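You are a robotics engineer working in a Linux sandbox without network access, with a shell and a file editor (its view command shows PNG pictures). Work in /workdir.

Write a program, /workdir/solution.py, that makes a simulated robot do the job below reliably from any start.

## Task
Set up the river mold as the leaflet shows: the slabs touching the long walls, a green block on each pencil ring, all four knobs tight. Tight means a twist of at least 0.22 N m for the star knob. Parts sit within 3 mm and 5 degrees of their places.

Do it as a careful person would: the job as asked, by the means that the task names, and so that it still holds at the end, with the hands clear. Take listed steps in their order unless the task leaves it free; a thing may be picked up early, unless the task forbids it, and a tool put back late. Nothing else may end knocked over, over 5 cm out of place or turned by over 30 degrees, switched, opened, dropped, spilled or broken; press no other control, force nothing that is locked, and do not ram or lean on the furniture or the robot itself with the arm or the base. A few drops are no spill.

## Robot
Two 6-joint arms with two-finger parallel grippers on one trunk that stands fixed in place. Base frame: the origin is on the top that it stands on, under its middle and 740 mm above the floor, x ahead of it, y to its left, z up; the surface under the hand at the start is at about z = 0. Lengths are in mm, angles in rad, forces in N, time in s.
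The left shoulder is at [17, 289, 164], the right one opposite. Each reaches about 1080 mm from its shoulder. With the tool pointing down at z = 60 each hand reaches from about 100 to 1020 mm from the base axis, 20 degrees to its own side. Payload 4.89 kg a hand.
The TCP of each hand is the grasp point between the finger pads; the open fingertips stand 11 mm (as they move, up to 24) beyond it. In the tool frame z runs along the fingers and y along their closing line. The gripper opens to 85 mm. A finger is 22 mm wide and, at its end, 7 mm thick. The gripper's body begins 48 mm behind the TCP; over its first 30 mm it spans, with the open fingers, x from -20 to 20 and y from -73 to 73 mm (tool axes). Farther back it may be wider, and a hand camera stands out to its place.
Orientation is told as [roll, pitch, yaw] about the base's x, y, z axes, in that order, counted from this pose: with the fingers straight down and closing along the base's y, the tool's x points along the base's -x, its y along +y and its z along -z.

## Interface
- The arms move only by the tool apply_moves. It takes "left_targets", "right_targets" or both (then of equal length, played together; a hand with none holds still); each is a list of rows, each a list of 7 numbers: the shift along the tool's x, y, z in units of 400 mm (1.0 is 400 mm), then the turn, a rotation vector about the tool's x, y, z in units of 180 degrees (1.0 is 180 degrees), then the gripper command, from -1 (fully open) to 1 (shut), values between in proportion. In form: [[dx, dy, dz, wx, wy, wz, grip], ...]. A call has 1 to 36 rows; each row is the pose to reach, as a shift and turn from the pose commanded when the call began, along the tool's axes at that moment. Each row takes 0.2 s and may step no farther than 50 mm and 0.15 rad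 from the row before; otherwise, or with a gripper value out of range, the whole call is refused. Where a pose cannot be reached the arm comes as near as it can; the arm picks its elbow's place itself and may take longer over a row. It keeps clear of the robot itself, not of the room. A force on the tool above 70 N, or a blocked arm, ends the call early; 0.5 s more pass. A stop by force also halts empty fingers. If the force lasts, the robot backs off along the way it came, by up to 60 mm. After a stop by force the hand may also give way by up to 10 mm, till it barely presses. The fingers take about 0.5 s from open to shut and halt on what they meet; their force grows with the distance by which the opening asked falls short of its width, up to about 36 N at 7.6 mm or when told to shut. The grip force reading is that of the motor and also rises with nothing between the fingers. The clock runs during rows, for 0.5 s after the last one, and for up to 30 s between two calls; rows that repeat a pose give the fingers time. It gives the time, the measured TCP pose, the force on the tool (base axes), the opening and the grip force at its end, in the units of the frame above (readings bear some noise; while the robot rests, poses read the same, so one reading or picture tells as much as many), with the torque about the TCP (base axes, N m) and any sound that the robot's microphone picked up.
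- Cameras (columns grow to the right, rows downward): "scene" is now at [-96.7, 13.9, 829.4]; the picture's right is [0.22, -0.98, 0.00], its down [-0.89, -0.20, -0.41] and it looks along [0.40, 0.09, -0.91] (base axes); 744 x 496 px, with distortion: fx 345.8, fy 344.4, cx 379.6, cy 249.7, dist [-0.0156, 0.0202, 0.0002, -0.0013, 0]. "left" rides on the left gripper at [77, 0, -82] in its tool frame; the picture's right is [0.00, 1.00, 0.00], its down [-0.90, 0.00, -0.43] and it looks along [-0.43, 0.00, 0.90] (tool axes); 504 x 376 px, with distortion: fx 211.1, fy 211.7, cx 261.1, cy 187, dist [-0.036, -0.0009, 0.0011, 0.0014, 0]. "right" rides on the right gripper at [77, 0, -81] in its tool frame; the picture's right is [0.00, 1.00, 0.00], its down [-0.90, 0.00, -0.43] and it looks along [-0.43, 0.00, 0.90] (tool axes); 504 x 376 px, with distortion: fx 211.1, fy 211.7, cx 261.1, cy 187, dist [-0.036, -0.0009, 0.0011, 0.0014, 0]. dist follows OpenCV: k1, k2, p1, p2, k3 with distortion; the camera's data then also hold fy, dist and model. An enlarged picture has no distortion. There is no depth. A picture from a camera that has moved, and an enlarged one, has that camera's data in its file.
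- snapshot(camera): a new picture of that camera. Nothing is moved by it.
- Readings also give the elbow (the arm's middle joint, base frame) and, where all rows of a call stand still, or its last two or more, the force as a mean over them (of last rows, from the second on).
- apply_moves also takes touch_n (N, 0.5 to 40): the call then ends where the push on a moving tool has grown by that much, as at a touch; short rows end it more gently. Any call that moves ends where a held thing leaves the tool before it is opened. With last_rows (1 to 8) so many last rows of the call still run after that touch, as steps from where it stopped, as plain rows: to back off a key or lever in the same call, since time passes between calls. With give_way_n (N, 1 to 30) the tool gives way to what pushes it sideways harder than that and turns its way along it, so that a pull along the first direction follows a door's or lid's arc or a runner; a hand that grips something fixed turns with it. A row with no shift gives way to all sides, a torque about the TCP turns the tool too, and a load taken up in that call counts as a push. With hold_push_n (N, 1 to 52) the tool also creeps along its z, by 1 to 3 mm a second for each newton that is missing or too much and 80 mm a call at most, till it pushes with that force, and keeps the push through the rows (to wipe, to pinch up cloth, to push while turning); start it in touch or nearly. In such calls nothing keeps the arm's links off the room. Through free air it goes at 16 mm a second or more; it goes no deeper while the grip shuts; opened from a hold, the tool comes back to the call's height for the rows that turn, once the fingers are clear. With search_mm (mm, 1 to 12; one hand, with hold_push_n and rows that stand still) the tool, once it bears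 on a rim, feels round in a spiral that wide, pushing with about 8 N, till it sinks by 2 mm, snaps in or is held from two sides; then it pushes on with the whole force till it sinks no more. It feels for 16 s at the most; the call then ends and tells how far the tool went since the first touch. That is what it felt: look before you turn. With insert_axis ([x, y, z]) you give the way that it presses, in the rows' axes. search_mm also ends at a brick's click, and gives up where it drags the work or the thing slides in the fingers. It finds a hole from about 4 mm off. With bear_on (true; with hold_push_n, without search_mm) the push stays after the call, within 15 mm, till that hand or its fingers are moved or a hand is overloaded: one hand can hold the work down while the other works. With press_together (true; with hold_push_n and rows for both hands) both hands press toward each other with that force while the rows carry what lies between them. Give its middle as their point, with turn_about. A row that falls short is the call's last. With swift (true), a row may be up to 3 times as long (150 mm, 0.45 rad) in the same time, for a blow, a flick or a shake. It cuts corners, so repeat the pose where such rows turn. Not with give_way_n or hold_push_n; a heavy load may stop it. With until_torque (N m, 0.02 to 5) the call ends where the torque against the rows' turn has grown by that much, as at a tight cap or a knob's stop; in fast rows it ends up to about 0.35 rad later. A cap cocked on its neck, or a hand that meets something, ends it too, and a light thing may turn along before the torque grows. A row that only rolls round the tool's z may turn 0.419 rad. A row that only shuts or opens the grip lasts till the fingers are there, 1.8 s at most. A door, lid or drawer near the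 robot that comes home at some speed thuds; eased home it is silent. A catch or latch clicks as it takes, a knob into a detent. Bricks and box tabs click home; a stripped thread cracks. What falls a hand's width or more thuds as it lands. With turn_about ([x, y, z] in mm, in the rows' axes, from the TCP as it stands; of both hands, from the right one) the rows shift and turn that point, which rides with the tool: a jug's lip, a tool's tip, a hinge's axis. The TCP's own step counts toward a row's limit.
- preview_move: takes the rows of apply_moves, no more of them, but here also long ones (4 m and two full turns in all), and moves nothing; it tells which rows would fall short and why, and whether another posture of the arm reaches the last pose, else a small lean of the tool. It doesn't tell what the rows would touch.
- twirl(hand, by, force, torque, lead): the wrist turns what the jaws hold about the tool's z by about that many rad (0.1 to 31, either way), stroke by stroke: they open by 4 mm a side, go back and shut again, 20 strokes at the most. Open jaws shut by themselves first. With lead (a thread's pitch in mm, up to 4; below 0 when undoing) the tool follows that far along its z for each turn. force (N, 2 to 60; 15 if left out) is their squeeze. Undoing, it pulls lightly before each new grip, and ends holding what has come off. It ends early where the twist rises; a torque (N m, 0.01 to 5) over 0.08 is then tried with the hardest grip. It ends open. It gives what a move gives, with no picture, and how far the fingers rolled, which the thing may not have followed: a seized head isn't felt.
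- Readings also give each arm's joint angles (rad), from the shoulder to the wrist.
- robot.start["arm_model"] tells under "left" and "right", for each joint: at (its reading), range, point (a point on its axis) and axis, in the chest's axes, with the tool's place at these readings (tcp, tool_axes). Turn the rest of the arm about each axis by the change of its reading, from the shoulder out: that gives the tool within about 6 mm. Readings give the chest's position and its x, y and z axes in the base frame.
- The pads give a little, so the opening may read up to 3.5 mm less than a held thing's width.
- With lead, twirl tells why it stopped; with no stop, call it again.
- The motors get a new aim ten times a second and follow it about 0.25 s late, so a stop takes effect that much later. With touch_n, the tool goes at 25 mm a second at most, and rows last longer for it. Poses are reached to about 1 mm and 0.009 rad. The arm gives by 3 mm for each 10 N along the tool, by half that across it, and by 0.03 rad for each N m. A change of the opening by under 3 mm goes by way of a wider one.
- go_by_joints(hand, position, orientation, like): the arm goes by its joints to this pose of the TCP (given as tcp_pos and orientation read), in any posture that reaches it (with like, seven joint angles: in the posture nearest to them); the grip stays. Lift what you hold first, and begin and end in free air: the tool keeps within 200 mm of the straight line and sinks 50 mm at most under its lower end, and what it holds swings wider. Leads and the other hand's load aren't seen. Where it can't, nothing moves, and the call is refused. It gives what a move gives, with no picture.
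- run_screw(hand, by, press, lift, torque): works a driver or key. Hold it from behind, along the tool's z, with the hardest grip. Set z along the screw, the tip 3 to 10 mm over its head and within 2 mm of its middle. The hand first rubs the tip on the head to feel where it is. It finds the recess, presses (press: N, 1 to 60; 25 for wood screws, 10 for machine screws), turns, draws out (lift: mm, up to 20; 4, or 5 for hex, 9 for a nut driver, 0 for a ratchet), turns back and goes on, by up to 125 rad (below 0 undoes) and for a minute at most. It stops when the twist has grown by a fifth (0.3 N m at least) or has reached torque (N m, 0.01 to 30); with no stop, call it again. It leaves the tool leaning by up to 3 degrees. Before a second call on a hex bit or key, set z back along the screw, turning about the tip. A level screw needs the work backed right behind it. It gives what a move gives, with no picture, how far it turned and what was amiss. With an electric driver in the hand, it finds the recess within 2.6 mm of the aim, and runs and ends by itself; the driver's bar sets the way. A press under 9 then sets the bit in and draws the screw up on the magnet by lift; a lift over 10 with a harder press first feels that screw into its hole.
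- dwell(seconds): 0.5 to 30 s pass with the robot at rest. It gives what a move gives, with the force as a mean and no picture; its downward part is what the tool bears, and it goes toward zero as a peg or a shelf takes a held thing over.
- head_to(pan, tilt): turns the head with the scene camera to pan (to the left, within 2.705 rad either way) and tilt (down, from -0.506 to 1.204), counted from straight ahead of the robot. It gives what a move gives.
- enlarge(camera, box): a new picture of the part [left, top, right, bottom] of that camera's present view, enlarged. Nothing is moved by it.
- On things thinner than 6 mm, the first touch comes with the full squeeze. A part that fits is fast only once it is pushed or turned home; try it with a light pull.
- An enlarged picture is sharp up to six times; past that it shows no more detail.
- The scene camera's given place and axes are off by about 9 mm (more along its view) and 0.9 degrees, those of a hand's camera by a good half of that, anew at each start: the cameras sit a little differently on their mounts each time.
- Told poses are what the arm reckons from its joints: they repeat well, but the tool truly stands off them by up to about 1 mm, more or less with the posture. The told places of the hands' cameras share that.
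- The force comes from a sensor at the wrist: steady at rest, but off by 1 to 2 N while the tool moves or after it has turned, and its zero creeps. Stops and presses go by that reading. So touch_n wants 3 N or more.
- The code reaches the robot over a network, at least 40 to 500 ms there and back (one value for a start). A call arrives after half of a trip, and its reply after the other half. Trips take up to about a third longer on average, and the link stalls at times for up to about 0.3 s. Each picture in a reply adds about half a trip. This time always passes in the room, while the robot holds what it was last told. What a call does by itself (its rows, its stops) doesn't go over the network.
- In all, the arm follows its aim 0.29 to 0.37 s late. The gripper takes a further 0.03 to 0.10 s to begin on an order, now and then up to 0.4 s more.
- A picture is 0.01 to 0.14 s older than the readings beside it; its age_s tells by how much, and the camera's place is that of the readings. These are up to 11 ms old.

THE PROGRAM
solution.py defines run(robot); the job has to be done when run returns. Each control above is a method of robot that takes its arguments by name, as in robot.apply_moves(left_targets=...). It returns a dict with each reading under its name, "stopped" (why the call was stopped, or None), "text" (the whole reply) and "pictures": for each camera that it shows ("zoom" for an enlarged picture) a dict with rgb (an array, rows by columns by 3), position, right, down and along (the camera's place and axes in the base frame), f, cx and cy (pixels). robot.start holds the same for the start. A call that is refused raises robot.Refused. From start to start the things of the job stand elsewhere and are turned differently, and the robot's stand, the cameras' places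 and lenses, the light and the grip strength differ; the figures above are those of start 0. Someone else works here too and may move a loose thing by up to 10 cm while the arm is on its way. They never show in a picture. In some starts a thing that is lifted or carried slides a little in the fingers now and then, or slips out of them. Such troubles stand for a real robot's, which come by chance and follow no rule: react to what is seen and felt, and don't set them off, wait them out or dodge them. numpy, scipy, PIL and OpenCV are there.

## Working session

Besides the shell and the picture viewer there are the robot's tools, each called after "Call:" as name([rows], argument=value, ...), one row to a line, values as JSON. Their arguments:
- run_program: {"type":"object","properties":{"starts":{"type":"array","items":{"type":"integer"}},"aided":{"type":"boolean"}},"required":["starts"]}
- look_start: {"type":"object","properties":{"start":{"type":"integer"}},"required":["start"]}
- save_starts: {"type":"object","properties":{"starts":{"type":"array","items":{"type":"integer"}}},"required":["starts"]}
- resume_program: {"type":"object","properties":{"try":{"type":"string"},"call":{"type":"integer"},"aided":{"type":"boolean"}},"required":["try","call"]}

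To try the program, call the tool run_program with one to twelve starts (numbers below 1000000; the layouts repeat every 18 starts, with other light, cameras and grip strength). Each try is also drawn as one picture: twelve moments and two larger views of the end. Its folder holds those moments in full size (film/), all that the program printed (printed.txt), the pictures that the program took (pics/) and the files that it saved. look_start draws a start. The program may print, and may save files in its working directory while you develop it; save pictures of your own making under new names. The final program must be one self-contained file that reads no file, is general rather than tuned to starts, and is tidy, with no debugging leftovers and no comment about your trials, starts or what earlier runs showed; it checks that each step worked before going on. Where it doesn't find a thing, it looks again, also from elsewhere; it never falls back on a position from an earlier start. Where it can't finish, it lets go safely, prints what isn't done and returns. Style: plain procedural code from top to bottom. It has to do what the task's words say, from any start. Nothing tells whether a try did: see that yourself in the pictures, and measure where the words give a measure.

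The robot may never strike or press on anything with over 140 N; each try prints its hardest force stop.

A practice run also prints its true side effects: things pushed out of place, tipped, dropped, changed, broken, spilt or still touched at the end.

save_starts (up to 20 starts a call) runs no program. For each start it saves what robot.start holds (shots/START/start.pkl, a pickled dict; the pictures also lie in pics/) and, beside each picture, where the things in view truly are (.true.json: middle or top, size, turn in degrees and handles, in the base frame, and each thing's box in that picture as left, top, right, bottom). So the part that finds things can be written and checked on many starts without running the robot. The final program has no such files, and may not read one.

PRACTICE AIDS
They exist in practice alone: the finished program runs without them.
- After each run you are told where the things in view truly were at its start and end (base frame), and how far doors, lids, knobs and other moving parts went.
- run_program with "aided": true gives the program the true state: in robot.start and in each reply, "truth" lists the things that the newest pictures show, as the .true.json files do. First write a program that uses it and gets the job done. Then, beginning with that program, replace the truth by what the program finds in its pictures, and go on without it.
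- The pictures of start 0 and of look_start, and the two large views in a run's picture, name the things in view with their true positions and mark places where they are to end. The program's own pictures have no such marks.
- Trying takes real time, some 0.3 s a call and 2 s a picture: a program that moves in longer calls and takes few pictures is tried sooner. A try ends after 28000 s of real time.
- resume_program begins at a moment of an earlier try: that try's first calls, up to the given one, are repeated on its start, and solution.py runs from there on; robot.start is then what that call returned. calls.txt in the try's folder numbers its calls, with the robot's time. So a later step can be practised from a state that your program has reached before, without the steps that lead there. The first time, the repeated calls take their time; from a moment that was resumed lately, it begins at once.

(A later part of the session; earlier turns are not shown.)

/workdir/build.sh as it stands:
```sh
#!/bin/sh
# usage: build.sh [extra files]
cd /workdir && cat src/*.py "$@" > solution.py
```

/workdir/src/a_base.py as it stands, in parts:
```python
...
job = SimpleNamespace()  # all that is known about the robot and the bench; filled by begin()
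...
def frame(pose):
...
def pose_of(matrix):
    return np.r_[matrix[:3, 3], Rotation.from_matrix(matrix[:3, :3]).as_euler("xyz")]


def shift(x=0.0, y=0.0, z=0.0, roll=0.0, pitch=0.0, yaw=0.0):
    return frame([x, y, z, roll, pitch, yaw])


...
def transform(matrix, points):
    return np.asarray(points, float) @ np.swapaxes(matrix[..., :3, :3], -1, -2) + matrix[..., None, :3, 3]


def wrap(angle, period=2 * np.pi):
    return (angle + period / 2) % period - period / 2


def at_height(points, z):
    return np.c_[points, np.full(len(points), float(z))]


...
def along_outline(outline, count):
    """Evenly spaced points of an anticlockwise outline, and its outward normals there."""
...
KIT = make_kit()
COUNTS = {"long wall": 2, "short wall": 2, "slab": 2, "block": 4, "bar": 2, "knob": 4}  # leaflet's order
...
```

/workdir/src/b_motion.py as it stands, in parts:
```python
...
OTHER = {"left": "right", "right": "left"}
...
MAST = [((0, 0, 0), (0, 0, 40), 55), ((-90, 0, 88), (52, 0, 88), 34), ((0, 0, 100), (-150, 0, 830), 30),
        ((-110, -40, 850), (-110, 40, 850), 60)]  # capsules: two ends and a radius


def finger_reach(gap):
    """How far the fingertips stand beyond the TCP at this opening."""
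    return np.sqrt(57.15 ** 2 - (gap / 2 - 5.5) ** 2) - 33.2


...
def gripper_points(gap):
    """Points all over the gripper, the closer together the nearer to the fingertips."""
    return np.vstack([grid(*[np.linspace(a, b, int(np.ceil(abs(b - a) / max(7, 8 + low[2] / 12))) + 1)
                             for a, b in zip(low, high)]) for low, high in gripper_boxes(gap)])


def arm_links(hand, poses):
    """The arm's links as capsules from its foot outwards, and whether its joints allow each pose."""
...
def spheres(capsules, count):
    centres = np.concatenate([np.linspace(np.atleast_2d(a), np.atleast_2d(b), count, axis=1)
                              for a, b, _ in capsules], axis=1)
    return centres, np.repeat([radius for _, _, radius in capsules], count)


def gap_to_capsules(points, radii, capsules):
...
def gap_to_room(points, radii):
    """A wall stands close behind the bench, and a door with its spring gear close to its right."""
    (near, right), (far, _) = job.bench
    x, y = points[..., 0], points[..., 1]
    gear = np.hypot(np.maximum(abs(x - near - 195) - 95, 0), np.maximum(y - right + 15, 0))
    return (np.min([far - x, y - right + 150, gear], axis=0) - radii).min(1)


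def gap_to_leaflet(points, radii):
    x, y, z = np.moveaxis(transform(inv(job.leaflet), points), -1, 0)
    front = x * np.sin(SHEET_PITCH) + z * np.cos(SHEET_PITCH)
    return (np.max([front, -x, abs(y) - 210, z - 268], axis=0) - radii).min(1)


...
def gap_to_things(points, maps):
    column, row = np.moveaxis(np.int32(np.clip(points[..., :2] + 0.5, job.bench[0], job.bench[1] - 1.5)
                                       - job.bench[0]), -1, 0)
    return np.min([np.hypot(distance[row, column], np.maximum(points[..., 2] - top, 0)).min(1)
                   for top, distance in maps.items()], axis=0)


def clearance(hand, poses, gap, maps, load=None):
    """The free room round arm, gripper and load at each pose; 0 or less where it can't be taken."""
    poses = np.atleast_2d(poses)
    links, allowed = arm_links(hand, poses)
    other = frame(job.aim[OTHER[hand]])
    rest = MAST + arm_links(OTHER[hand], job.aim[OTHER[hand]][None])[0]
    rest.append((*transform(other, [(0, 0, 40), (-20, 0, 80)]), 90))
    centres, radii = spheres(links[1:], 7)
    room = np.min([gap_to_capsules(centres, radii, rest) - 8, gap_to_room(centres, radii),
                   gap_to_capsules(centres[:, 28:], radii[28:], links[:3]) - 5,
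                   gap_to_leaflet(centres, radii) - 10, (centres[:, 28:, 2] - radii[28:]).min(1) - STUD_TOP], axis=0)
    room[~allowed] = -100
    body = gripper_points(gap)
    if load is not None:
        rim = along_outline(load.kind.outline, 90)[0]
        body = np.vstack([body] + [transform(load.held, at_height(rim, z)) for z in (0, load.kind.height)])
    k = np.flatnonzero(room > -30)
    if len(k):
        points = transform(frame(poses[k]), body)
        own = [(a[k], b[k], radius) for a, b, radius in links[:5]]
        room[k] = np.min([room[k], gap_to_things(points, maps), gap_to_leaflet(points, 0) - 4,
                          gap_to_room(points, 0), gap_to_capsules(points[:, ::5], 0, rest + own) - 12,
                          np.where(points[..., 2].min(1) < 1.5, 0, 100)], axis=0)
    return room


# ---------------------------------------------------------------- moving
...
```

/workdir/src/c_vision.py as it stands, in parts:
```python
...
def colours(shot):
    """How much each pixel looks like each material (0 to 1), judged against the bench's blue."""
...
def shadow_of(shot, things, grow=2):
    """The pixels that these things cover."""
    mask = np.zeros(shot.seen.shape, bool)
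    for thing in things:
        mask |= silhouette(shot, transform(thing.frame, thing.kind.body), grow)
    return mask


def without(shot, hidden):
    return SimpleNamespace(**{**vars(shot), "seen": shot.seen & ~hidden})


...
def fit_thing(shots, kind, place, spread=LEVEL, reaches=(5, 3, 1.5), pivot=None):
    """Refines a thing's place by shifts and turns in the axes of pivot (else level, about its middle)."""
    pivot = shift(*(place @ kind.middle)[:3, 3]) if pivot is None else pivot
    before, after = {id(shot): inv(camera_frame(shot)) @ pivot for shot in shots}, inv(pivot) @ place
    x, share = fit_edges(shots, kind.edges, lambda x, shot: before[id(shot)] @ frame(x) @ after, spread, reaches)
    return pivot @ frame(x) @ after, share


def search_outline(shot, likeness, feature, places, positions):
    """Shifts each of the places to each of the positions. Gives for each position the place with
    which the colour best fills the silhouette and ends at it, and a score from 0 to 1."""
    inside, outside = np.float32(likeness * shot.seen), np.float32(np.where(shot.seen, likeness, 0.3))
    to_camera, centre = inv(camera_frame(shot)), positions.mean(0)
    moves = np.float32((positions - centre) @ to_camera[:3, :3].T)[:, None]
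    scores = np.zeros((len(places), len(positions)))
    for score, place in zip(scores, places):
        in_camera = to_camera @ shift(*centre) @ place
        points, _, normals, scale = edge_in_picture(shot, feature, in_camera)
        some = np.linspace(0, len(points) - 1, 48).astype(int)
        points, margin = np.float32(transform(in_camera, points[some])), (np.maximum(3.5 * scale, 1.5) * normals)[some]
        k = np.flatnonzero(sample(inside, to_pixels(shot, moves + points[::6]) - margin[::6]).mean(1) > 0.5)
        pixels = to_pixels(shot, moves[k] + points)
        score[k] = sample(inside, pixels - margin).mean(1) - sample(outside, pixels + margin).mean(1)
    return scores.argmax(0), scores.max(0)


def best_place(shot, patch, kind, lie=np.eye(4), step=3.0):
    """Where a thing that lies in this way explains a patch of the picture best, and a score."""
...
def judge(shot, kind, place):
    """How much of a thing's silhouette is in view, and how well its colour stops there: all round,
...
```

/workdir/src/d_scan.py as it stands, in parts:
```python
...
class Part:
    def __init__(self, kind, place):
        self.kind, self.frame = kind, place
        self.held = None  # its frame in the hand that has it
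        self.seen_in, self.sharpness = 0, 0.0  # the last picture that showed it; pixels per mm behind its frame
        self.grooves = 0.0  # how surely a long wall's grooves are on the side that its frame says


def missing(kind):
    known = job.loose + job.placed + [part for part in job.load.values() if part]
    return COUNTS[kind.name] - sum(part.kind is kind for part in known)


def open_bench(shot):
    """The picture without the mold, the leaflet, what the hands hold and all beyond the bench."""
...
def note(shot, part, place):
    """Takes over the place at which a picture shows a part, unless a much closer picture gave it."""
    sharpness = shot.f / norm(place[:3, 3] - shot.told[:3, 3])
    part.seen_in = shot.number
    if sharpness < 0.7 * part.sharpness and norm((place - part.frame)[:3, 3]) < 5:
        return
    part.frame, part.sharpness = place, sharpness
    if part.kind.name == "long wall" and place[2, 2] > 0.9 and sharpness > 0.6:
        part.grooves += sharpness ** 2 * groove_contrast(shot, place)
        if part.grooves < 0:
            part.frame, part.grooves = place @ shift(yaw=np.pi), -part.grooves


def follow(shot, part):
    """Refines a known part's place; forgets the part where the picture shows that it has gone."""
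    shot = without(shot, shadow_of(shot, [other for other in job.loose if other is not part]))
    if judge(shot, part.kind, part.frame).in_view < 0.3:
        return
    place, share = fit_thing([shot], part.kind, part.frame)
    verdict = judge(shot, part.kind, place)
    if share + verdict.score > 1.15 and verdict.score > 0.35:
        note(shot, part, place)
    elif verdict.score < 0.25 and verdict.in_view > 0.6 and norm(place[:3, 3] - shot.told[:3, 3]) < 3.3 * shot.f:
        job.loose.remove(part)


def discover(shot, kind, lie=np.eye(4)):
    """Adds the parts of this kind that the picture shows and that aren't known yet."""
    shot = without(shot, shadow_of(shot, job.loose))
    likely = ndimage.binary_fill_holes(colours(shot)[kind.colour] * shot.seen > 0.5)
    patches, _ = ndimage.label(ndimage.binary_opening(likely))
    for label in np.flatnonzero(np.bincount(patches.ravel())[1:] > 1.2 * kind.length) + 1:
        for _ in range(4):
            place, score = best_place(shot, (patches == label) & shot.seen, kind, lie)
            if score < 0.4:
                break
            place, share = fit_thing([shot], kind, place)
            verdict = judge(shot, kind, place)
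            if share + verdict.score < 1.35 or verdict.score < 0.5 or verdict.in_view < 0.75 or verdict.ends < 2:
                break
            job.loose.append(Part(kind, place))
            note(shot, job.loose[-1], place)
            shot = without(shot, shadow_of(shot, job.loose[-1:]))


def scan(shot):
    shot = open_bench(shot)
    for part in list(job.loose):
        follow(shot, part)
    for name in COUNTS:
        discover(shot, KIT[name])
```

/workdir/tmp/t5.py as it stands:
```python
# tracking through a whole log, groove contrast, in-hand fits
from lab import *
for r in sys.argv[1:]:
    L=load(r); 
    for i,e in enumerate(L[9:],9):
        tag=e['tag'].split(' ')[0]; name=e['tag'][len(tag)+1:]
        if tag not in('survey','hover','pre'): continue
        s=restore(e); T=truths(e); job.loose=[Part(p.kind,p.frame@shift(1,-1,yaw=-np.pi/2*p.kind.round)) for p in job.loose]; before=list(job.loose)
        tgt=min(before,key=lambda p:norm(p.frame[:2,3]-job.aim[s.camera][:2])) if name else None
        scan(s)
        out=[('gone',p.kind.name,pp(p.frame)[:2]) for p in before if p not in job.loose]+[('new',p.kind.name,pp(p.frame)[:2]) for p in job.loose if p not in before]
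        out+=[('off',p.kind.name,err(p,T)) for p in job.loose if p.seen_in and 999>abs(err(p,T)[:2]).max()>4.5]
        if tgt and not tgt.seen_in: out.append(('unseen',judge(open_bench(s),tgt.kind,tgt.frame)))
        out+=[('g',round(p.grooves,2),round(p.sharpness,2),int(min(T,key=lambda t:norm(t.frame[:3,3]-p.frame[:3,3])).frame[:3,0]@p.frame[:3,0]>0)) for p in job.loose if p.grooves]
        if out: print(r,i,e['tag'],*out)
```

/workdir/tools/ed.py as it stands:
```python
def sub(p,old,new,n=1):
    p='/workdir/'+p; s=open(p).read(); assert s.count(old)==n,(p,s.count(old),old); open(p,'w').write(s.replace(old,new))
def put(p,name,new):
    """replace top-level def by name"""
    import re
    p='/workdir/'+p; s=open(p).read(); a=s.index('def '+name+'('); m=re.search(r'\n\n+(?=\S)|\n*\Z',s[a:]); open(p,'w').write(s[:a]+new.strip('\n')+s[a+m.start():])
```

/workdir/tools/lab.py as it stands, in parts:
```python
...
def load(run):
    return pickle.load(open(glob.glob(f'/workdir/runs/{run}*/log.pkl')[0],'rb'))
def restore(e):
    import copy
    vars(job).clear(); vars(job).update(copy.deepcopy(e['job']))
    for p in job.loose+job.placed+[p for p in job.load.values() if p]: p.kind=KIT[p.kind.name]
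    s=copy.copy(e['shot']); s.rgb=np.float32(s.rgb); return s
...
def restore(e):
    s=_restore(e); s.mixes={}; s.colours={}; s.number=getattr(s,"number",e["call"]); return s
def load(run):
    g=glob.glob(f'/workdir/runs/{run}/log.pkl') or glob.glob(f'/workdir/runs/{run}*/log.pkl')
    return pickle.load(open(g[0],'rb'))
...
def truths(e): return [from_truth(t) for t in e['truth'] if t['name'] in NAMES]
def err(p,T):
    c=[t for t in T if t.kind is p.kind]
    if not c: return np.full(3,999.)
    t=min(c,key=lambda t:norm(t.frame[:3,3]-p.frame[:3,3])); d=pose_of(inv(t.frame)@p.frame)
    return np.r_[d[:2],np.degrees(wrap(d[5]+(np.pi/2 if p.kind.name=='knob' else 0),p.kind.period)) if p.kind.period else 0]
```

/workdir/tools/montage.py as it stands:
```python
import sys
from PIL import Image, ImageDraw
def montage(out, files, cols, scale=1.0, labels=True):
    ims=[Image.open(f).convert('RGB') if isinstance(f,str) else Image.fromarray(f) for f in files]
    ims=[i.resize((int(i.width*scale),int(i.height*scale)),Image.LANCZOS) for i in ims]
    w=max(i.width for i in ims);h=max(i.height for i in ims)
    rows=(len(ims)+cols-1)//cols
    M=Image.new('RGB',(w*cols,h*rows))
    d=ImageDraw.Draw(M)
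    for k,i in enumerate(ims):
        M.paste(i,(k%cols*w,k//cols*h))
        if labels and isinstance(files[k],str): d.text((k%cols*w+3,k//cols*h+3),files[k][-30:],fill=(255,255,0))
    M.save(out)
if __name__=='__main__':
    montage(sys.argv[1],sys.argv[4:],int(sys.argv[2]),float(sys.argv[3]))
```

View /workdir/tmp/m1.png

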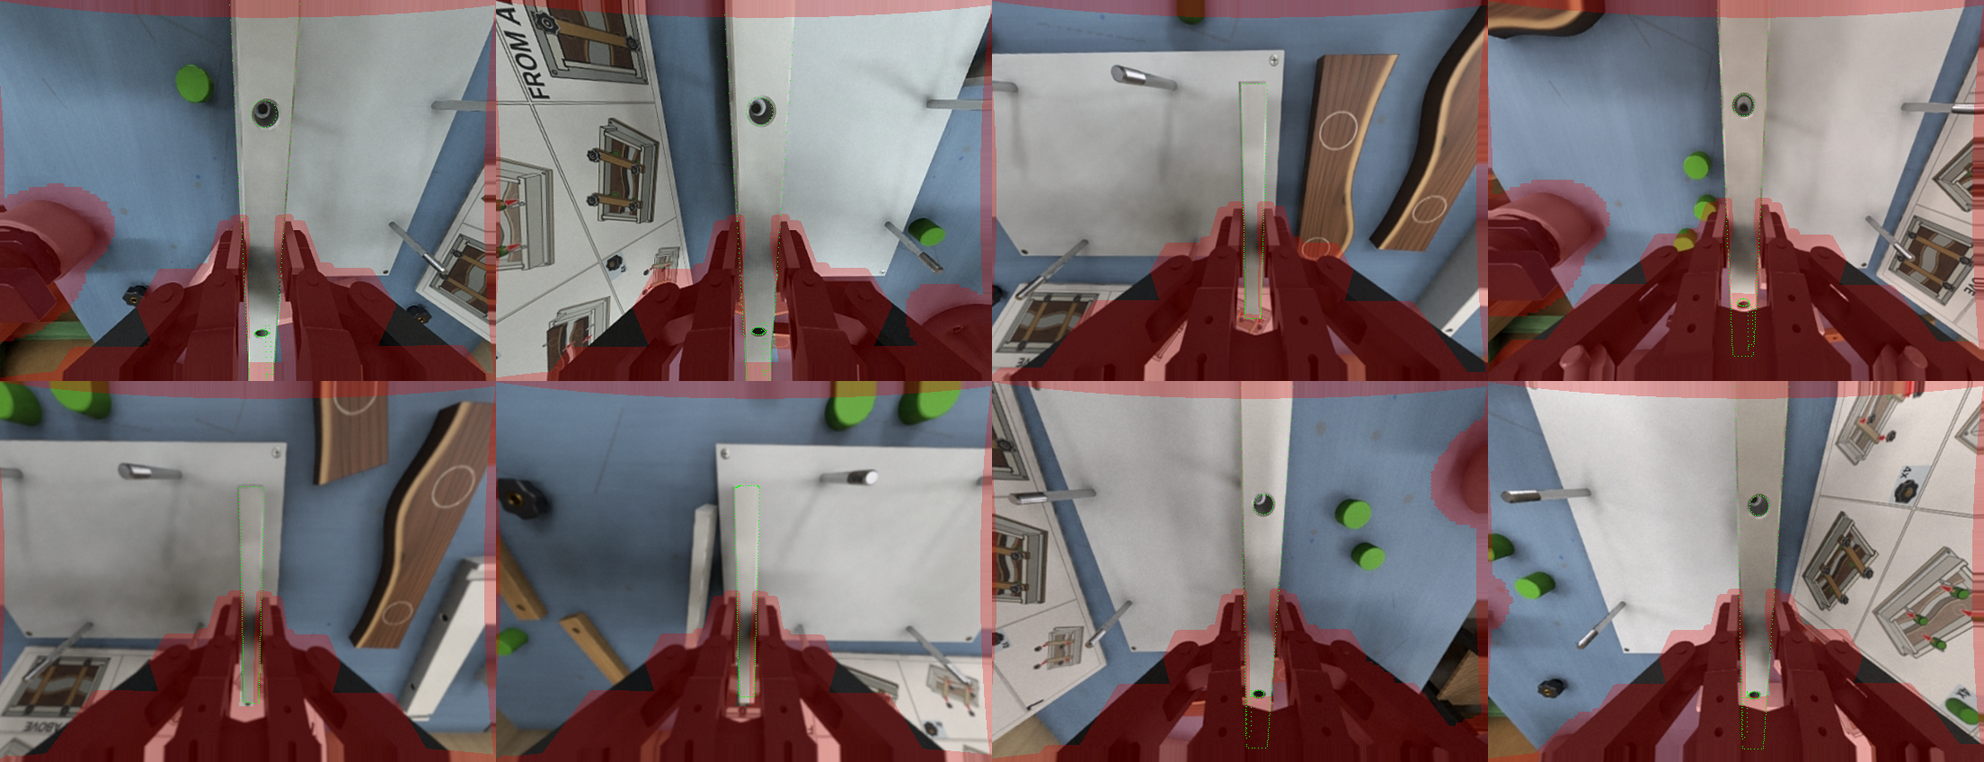

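```bash
cd /workdir && ./py - <<'E'
from ed import *
sub('src/b_motion.py','''links[:3]) - 5,''','''links[:3]) - 26,''')
put('src/b_motion.py','clearance','''
def clearance(hand, poses, gap, maps, load=None):
    """The free room round arm, gripper and load at each pose; 0 or less where it can't be taken."""
    poses, other = np.atleast_2d(poses), job.aim[OTHER[hand]]
    links, allowed = arm_links(hand, poses)
    rest = MAST + [(a, b, radius + 15) for a, b, radius in arm_links(OTHER[hand], other[None])[0]]
    rest.append((*transform(frame(other), [(0, 0, 40), (-20, 0, 80)]), 100))
    centres, radii = spheres(links[1:], 7)
    room = np.min([gap_to_capsules(centres, radii, rest) - 8, gap_to_room(centres, radii),
                   gap_to_capsules(centres[:, 28:], radii[28:], links[:3]) - 26,
                   gap_to_leaflet(centres, radii) - 10, (centres[:, 28:, 2] - radii[28:]).min(1) - 40], axis=0)
    room[~allowed] = -100
    body = gripper_points(gap)
    if load is not None:
        rim = along_outline(load.kind.outline, 90)[0]
        body = np.vstack([body] + [transform(load.held, at_height(rim, z)) for z in (-SAG, load.kind.height)])
    k = np.flatnonzero(room > -30)
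    if len(k):
        points = transform(frame(poses[k]), body)
        own = [(a[k], b[k], radius + 16) for a, b, radius in links[:5]]
        room[k] = np.min([room[k], gap_to_things(points, maps), gap_to_things(centres[k, 28:], maps) - 50,
                          gap_to_leaflet(points, 0) - 4, gap_to_room(points, 0),
                          gap_to_capsules(points[:, ::3], 0, rest + own) - 5,
                          np.where(points[..., 2].min(1) < 1.5, 0, 100)], axis=0)
    return room
''')
sub('src/b_motion.py','''def finger_reach(gap):''','''SAG = 10.0  # room left under a load, in case it slides in the fingers


def finger_reach(gap):''')
sub('src/b_motion.py','''two ends and a radius


SAG''','''two ends and a radius
SAG''')
sub('src/d_scan.py','''        self.grooves = 0.0 ''','''        self.doubted = False  # whether the last picture that should have shown it didn't
        self.grooves = 0.0 ''')
sub('src/d_scan.py','''    part.seen_in = shot.number
''','''    part.seen_in, part.doubted = shot.number, False
''')
put('src/d_scan.py','follow','''
def follow(shot, part):
    """Refines a known part's place; forgets the part where the picture shows bare bench instead."""
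    shot = without(shot, shadow_of(shot, [other for other in job.loose if other is not part and not other.doubted]))
    in_view = judge(shot, part.kind, part.frame).in_view
    if in_view < 0.3:
        return
    place, share = fit_thing([shot], part.kind, part.frame)
    verdict = judge(shot, part.kind, place)
    if share + verdict.score > 1.15 and verdict.score > 0.35:
        note(shot, part, place)
        return
    part.doubted = True
    covered = shadow_of(shot, [part], 1) & shot.seen
    if in_view > 0.6 and colours(shot)["bench"][covered].mean() > 0.8:
        job.loose.remove(part)
''')
put('src/d_scan.py','discover','''
def discover(shot, kind):
    """The places of the parts of this kind that the picture shows and that aren't known yet."""
    shot = without(shot, shadow_of(shot, [part for part in job.loose if not part.doubted]))
    likely = ndimage.binary_fill_holes(colours(shot)[kind.colour] * shot.seen > 0.5)
    patches, _ = ndimage.label(ndimage.binary_opening(likely))
    for label in np.flatnonzero(np.bincount(patches.ravel())[1:] > 1.2 * kind.length) + 1:
        for _ in range(4):
            place, score = best_place(shot, (patches == label) & shot.seen, kind)
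            if score < 0.4:
                break
            place, share = fit_thing([shot], kind, place, reaches=(8, 5, 3, 1.5))
            verdict = judge(shot, kind, place)
            if share + verdict.score < 1.35 or verdict.score < 0.5 or verdict.in_view < 0.75 or verdict.ends < 2:
                break
            yield place
            shot = without(shot, shadow_of(shot, [Part(kind, place)]))
''')
put('src/d_scan.py','scan','''
def scan(shot):
    """Brings the list of loose parts up to date with a picture."""
    shot = open_bench(shot)
    for part in list(job.loose):
        follow(shot, part)
    for kind in map(KIT.get, COUNTS):
        if not missing(kind) and not any(part.doubted for part in job.loose if part.kind is kind):
            continue
        for place in discover(shot, kind):
            unseen = [part for part in job.loose if part.kind is kind and part.seen_in != shot.number]
            moved = [part for part in unseen if part.doubted and apart(part.frame, place) < 120]
            if moved or unseen and not missing(kind):
                job.loose.remove(min(moved or unseen, key=lambda part: apart(part.frame, place)))
            if missing(kind):
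                job.loose.append(Part(kind, place))
                note(shot, job.loose[-1], place)
''')
sub('src/d_scan.py','norm(place[:3, 3] - shot.told[:3, 3])','apart(place, shot.told)')
sub('src/d_scan.py','norm((place - part.frame)[:3, 3])','apart(place, part.frame)')
sub('src/a_base.py','''def wrap(angle''','''def apart(first, second):
    return norm(first[:3, 3] - second[:3, 3])


def wrap(angle''')
sub('src/a_base.py','''    return np.r_[matrix[:3, 3], Rotation.from_matrix(matrix[:3, :3]).as_euler("xyz")]''','''    return np.concatenate([matrix[..., :3, 3], Rotation.from_matrix(matrix[..., :3, :3]).as_euler("xyz")], -1)''')
sub('src/a_base.py','''    return frame([x, y, z, roll, pitch, yaw])''','''    return frame(np.stack(np.broadcast_arrays(x, y, z, roll, pitch, yaw), -1))''')
E
./build.sh tools/collect.py tools/dev.py; time ./py tmp/t4.py 010_start1 010_start2 010_start4 010_start15
```

```text
0 010_start1 2  right 4 0.8 ('BAD', 'bar', array([ 2.13, -4.27,  0.12]))
1 010_start1 8  left 4 1.1 ('MISS', 'short wall', np.float64(0.98), np.float64(0.74))
2 010_start1 9 survey scene 14 1.4 ('MISS', 'long wall', np.float64(0.86), np.float64(0.76))
3 010_start1 14 hover long wall left 2 1.0 ('MISS', 'long wall', np.float64(0.92), np.float64(0.92))
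010_start1 last time 0.7824201583862305
4 010_start2 4  right 3 0.9 ('BAD', 'knob', array([-5.05,  0.08,  0.  ]))
5 010_start2 14 hover long wall left 1 0.6 ('MISS', 'long wall', np.float64(0.94), np.float64(0.92))
6 010_start2 33 hover slab left 1 0.6 ('MISS', 'block', 0.0, np.float64(0.0))
7 010_start2 43 hover block right 3 0.5 ('MISS', 'knob', np.float64(0.68), np.float64(0.65))
010_start2 last time 0.3789224624633789
8 010_start4 9 survey scene 12 1.6 ('MISS', 'slab', np.float64(0.7), np.float64(0.37)) ('MISS', 'long wall', np.float64(0.92), np.float64(0.61))
9 010_start4 11 survey right 5 0.7 ('MISS', 'short wall', np.float64(0.83), np.float64(0.51))
10 010_start4 34 hover slab left 2 0.7 ('MISS', 'block', np.float64(0.57), np.float64(0.6))
11 010_start4 39 hover slab left 1 1.0 ('MISS', 'long wall', np.float64(0.89), np.float64(0.61))
12 010_start4 44 hover block right 2 0.5 ('MISS', 'knob', np.float64(0.38), np.float64(0.26))
13 010_start4 59 hover bar right 4 0.8 ('MISS', 'short wall', np.float64(0.98), np.float64(0.47))
010_start4 last time 0.5557048320770264
14 010_start15 1  right 4 0.4 ('BAD', 'knob', array([-0.72,  2.85, 14.69]))
15 010_start15 7  left 4 0.5 ('BAD', 'knob', array([-0.24,  3.69, 10.8 ]))
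010_start15 last time 0.6372451782226562
real	1m18.762s
user	2m29.346s
sys	0m0.278s
```

View /workdir/tmp/m1.png

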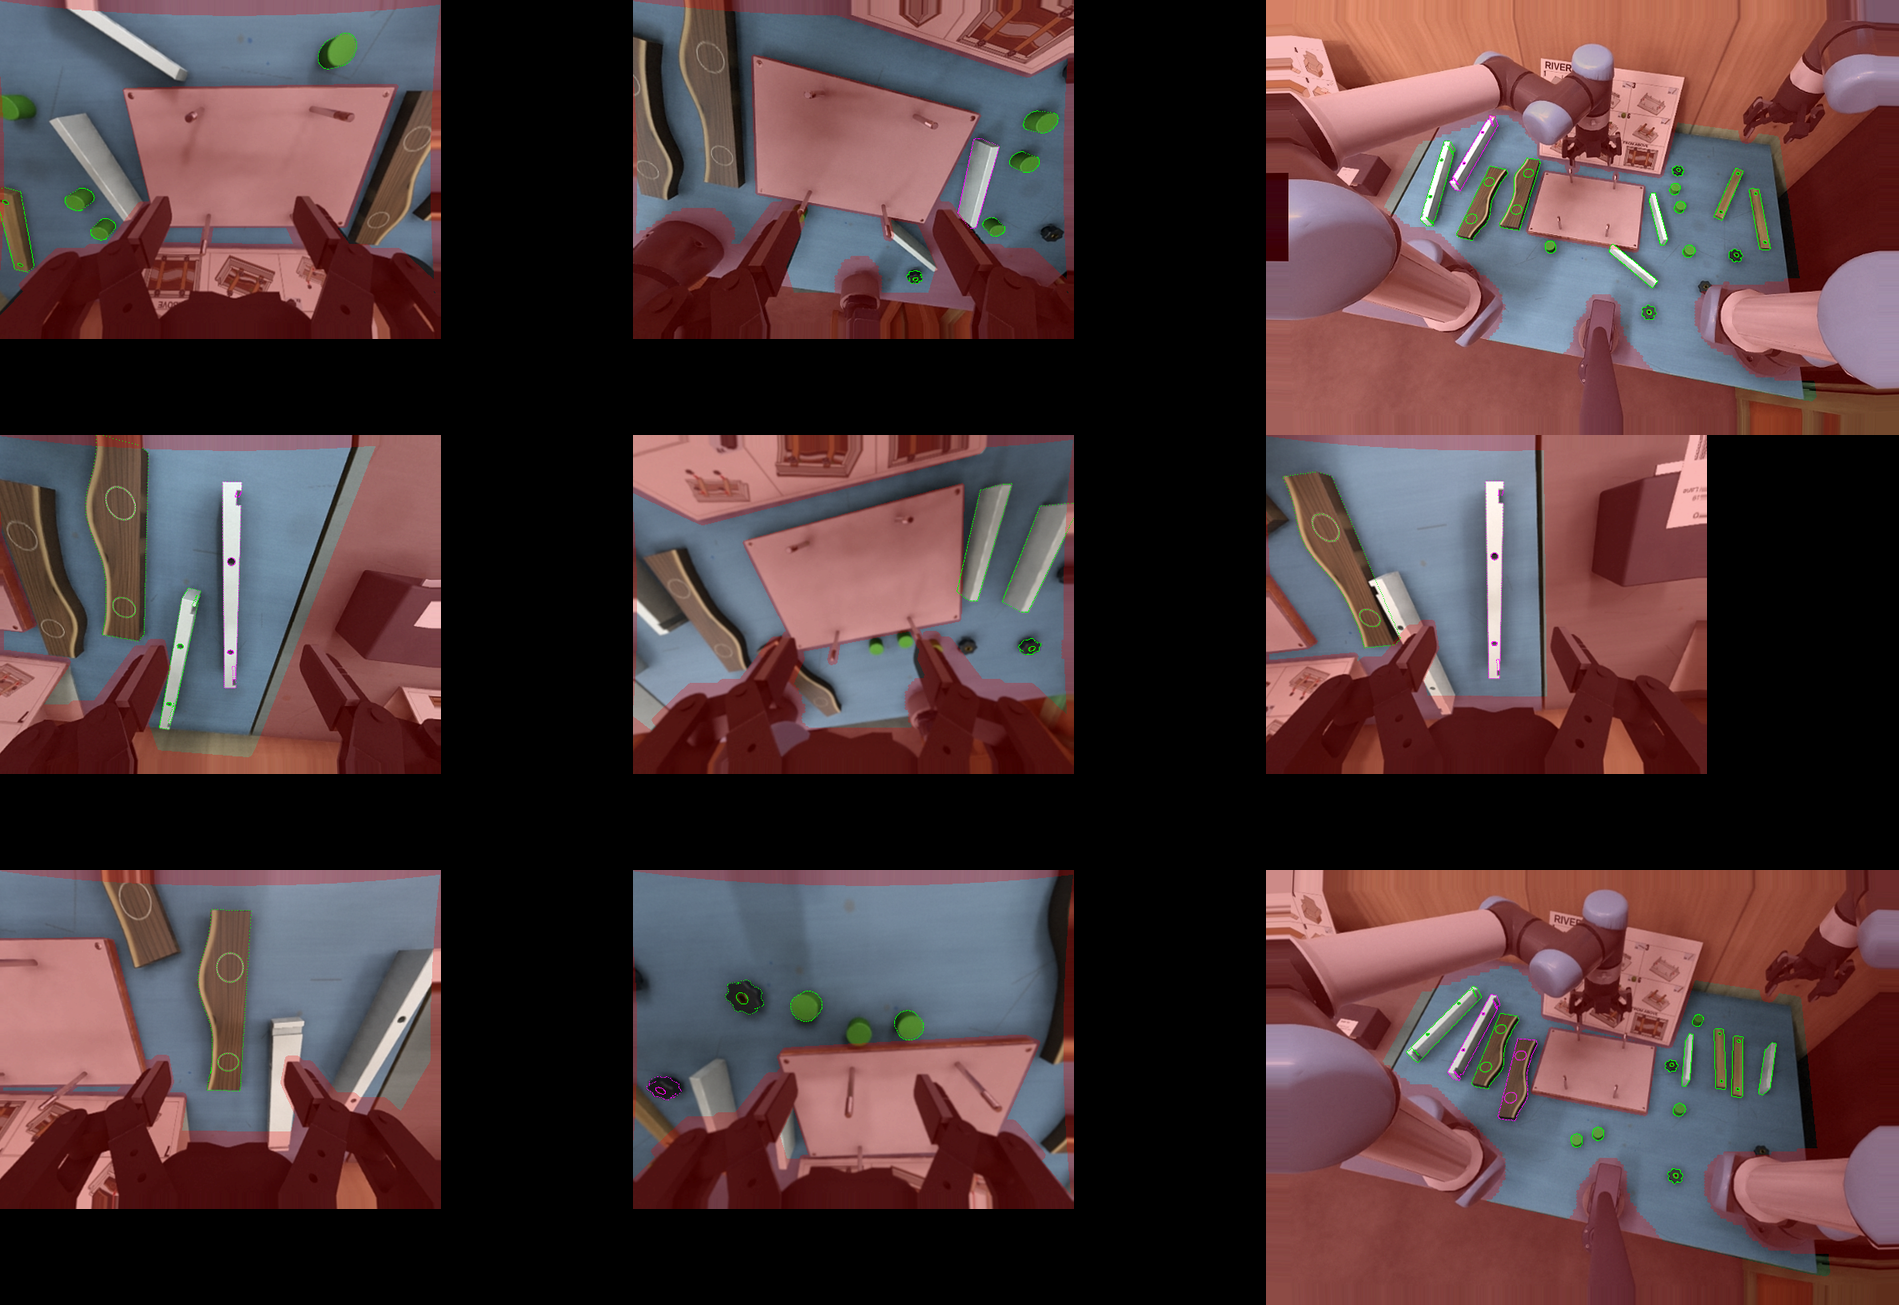

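```bash
cd /workdir && ./py - <<'E'
from lab import *
for r,i in (('010_start1',14),('010_start2',14),('010_start1',9),('010_start4',9)):
    L=load(r); e=L[i]; s=open_bench(restore(e)); job.loose=[]; kind=KIT['long wall']; T=truths(e)
    likely = ndimage.binary_fill_holes(colours(s)[kind.colour] * s.seen > 0.5)
    patches, _ = ndimage.label(ndimage.binary_opening(likely))
    for label in np.flatnonzero(np.bincount(patches.ravel())[1:] > 1.2 * kind.length) + 1:
        place, score = best_place(s, (patches == label) & s.seen, kind)
        if score<.2: continue
        print(r,i,label,round(score,2),err(Part(kind,place),T))
        for y in (0,np.pi):
            p,sh=fit_thing([s],kind,place@shift(yaw=y),reaches=(8,5,3,1.5)); print('    ',err(Part(kind,p),T),round(sh,2),judge(s,kind,p))
E
```

```text
010_start1 14 2 0.81 [-18.25  -0.15  -0.98]
     [-21.35  -0.28  -0.24] 0.64 namespace(in_view=np.float64(1.0), score=np.float64(0.0), ends=np.int64(2))
     [-21.28  -0.34  -0.23] 0.6 namespace(in_view=np.float64(1.0), score=np.float64(0.0), ends=np.int64(2))
010_start1 14 5 0.82 [0.99 0.12 0.8 ]
     [-0.61 -0.04  0.39] 0.88 namespace(in_view=np.float64(0.9384615384615385), score=np.float64(0.860655737704918), ends=np.int64(2))
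     [-0.58  0.05  0.37] 0.82 namespace(in_view=np.float64(0.9384615384615385), score=np.float64(0.7950819672131147), ends=np.int64(2))
010_start2 14 2 0.73 [-22.06  -1.08  -0.88]
     [-24.4    0.05   0.19] 0.58 namespace(in_view=np.float64(1.0), score=np.float64(0.0), ends=np.int64(2))
     [-24.82   0.1    0.17] 0.6 namespace(in_view=np.float64(1.0), score=np.float64(0.0), ends=np.int64(2))
010_start1 9 1 0.57 [22.57 -3.27  0.8 ]
     [20.99 -1.26  0.46] 0.6 namespace(in_view=np.float64(0.9884615384615385), score=np.float64(0.0), ends=np.int64(2))
     [19.64 -1.26  0.42] 0.58 namespace(in_view=np.float64(0.9730769230769231), score=np.float64(0.0), ends=np.int64(2))
010_start1 9 3 0.71 [-0.47 -2.96 -0.98]
     [-0.27 -0.98 -0.2 ] 0.85 namespace(in_view=np.float64(1.0), score=np.float64(0.7730769230769231), ends=np.int64(2))
     [-0.42 -1.03 -0.19] 0.87 namespace(in_view=np.float64(1.0), score=np.float64(0.6923076923076923), ends=np.int64(2))
010_start1 9 4 0.31 [  7.17 614.45  25.72]
     [  7.16 610.49  27.36] 0.29 namespace(in_view=np.float64(0.6192307692307693), score=np.float64(0.6583850931677019), ends=np.int64(1))
     [  9.74 612.07  24.6 ] 0.4 namespace(in_view=np.float64(0.6269230769230769), score=np.float64(0.4785276073619632), ends=np.int64(1))
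010_start1 9 6 0.24 [212.42 542.93  65.82]
     [207.94 543.22  64.59] 0.47 namespace(in_view=np.float64(0.47692307692307695), score=np.float64(0.5725806451612904), ends=np.int64(1))
     [206.98 543.67  60.73] 0.45 namespace(in_view=np.float64(0.47692307692307695), score=np.float64(0.7258064516129032), ends=np.int64(1))
010_start4 9 1 0.75 [0.94 0.34 0.43]
     [-1.09 -1.52  0.43] 0.81 namespace(in_view=np.float64(1.0), score=np.float64(0.8192307692307692), ends=np.int64(2))
     [-0.69 -1.52  0.46] 0.97 namespace(in_view=np.float64(1.0), score=np.float64(0.9115384615384615), ends=np.int64(2))
010_start4 9 4 0.48 [-22.26   2.07   1.47]
     [-21.22  -0.79   0.25] 0.63 namespace(in_view=np.float64(1.0), score=np.float64(0.0), ends=np.int64(2))
     [-22.5   -0.81   0.26] 0.59 namespace(in_view=np.float64(1.0), score=np.float64(0.0), ends=np.int64(2))
010_start4 9 7 0.45 [ 154.28 -638.99    5.  ]
     [ 154.1  -642.25    2.54] 0.19 namespace(in_view=np.float64(1.0), score=np.float64(0.0), ends=np.int64(2))
     [ 152.78 -641.08    1.77] 0.19 namespace(in_view=np.float64(1.0), score=np.float64(0.0), ends=np.int64(2))
010_start4 9 10 0.42 [  69.03 -869.29   -3.88]
     [  68.79 -869.04   -3.34] 0.06 namespace(in_view=np.float64(1.0), score=np.float64(0.0), ends=np.int64(2))
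     [  68.1  -873.13   -3.57] 0.24 namespace(in_view=np.float64(1.0), score=np.float64(0.0), ends=np.int64(2))
```

```bash
cd /workdir && ./py - <<'E'
from ed import *
sub('src/c_vision.py','''        some = np.linspace(0, len(points) - 1, 48).astype(int)
''','''        weights = np.cumsum(np.where(abs(points[:, 0]) > length / 2 - 1.1, max(length / width / 2, 1), 1))
        some = np.searchsorted(weights, np.linspace(0, weights[-1], 48, endpoint=False))
''')
sub('src/c_vision.py','''    scores = np.zeros((len(places), len(positions)))
''','''    scores = np.zeros((len(places), len(positions)))
    length, width, _ = np.ptp(feature.points, axis=0)  # the ends of a slender thing get more weight
''')
E
./build.sh tools/collect.py tools/dev.py; time ./py tmp/t4.py 010_start1 010_start2 010_start4 010_start15; ./py tmp/t5.py 010_start1 010_start4 | sed 's/np.float64//g' | cut -c1-250
```

```text
0 010_start1 2  right 4 0.7 ('BAD', 'bar', array([ 2.11, -4.27,  0.12]))
1 010_start1 8  left 4 1.0 ('MISS', 'short wall', np.float64(0.98), np.float64(0.74))
010_start1 last time 0.7021477222442627
2 010_start2 4  right 3 0.9 ('BAD', 'knob', array([-4.96,  0.12, -0.5 ]))
3 010_start2 33 hover slab left 1 0.7 ('MISS', 'block', 0.0, np.float64(0.0))
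4 010_start2 43 hover block right 3 0.6 ('MISS', 'knob', np.float64(0.68), np.float64(0.65))
010_start2 last time 0.3958170413970947
5 010_start4 9 survey scene 12 1.2 ('MISS', 'slab', np.float64(0.7), np.float64(0.37)) ('MISS', 'long wall', np.float64(0.92), np.float64(0.61))
6 010_start4 11 survey right 5 0.6 ('MISS', 'short wall', np.float64(0.83), np.float64(0.51))
7 010_start4 34 hover slab left 2 0.7 ('MISS', 'block', np.float64(0.57), np.float64(0.6))
8 010_start4 39 hover slab left 1 0.8 ('MISS', 'long wall', np.float64(0.89), np.float64(0.61))
9 010_start4 44 hover block right 2 0.4 ('MISS', 'knob', np.float64(0.38), np.float64(0.26))
10 010_start4 59 hover bar right 4 0.7 ('MISS', 'short wall', np.float64(0.98), np.float64(0.47))
010_start4 last time 0.46332263946533203
11 010_start15 7  left 4 0.5 ('BAD', 'knob', array([ 0.07,  3.73, -0.44]))
12 010_start15 59 hover knob right 8 0.6 ('MISS', 'knob', np.float64(0.91), np.float64(0.77))
010_start15 last time 0.5371968746185303
010_start1 14 hover long wall ('g', (0.45), (0.74), 1)
010_start1 15 pre long wall ('g', (0.28), (1.18), 1) ('g', (0.19), (0.76), 1)
010_start1 19 hover long wall ('g', (0.43), (0.75), 1) ('g', (0.19), (0.79), 1)
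010_start1 20 pre long wall ('g', (0.35), (1.18), 1) ('g', (0.38), (1.14), 1)
010_start1 34 hover slab ('g', (0.14), (0.68), 1)
010_start4 14 hover long wall ('g', (0.56), (0.75), 1) ('g', (0.3), (0.68), 1)
010_start4 19 hover long wall ('g', (0.52), (0.75), 1) ('g', (0.32), (0.69), 1)
010_start4 20 pre long wall ('g', (0.08), (0.98), 0)
010_start4 39 hover slab ('g', (0.48), (0.77), 1) ('g', (0.04), (0.64), 1)
real	1m11.572s
user	2m17.556s
sys	0m0.204s
/workdir/solution.py:776: RuntimeWarning: Mean of empty slice.
  if in_view > 0.6 and colours(shot)["bench"][covered].mean() > 0.8:
numpy/_core/_methods.py:144: RuntimeWarning: invalid value encountered in divide
  ret = ret.dtype.type(ret / rcount)
```

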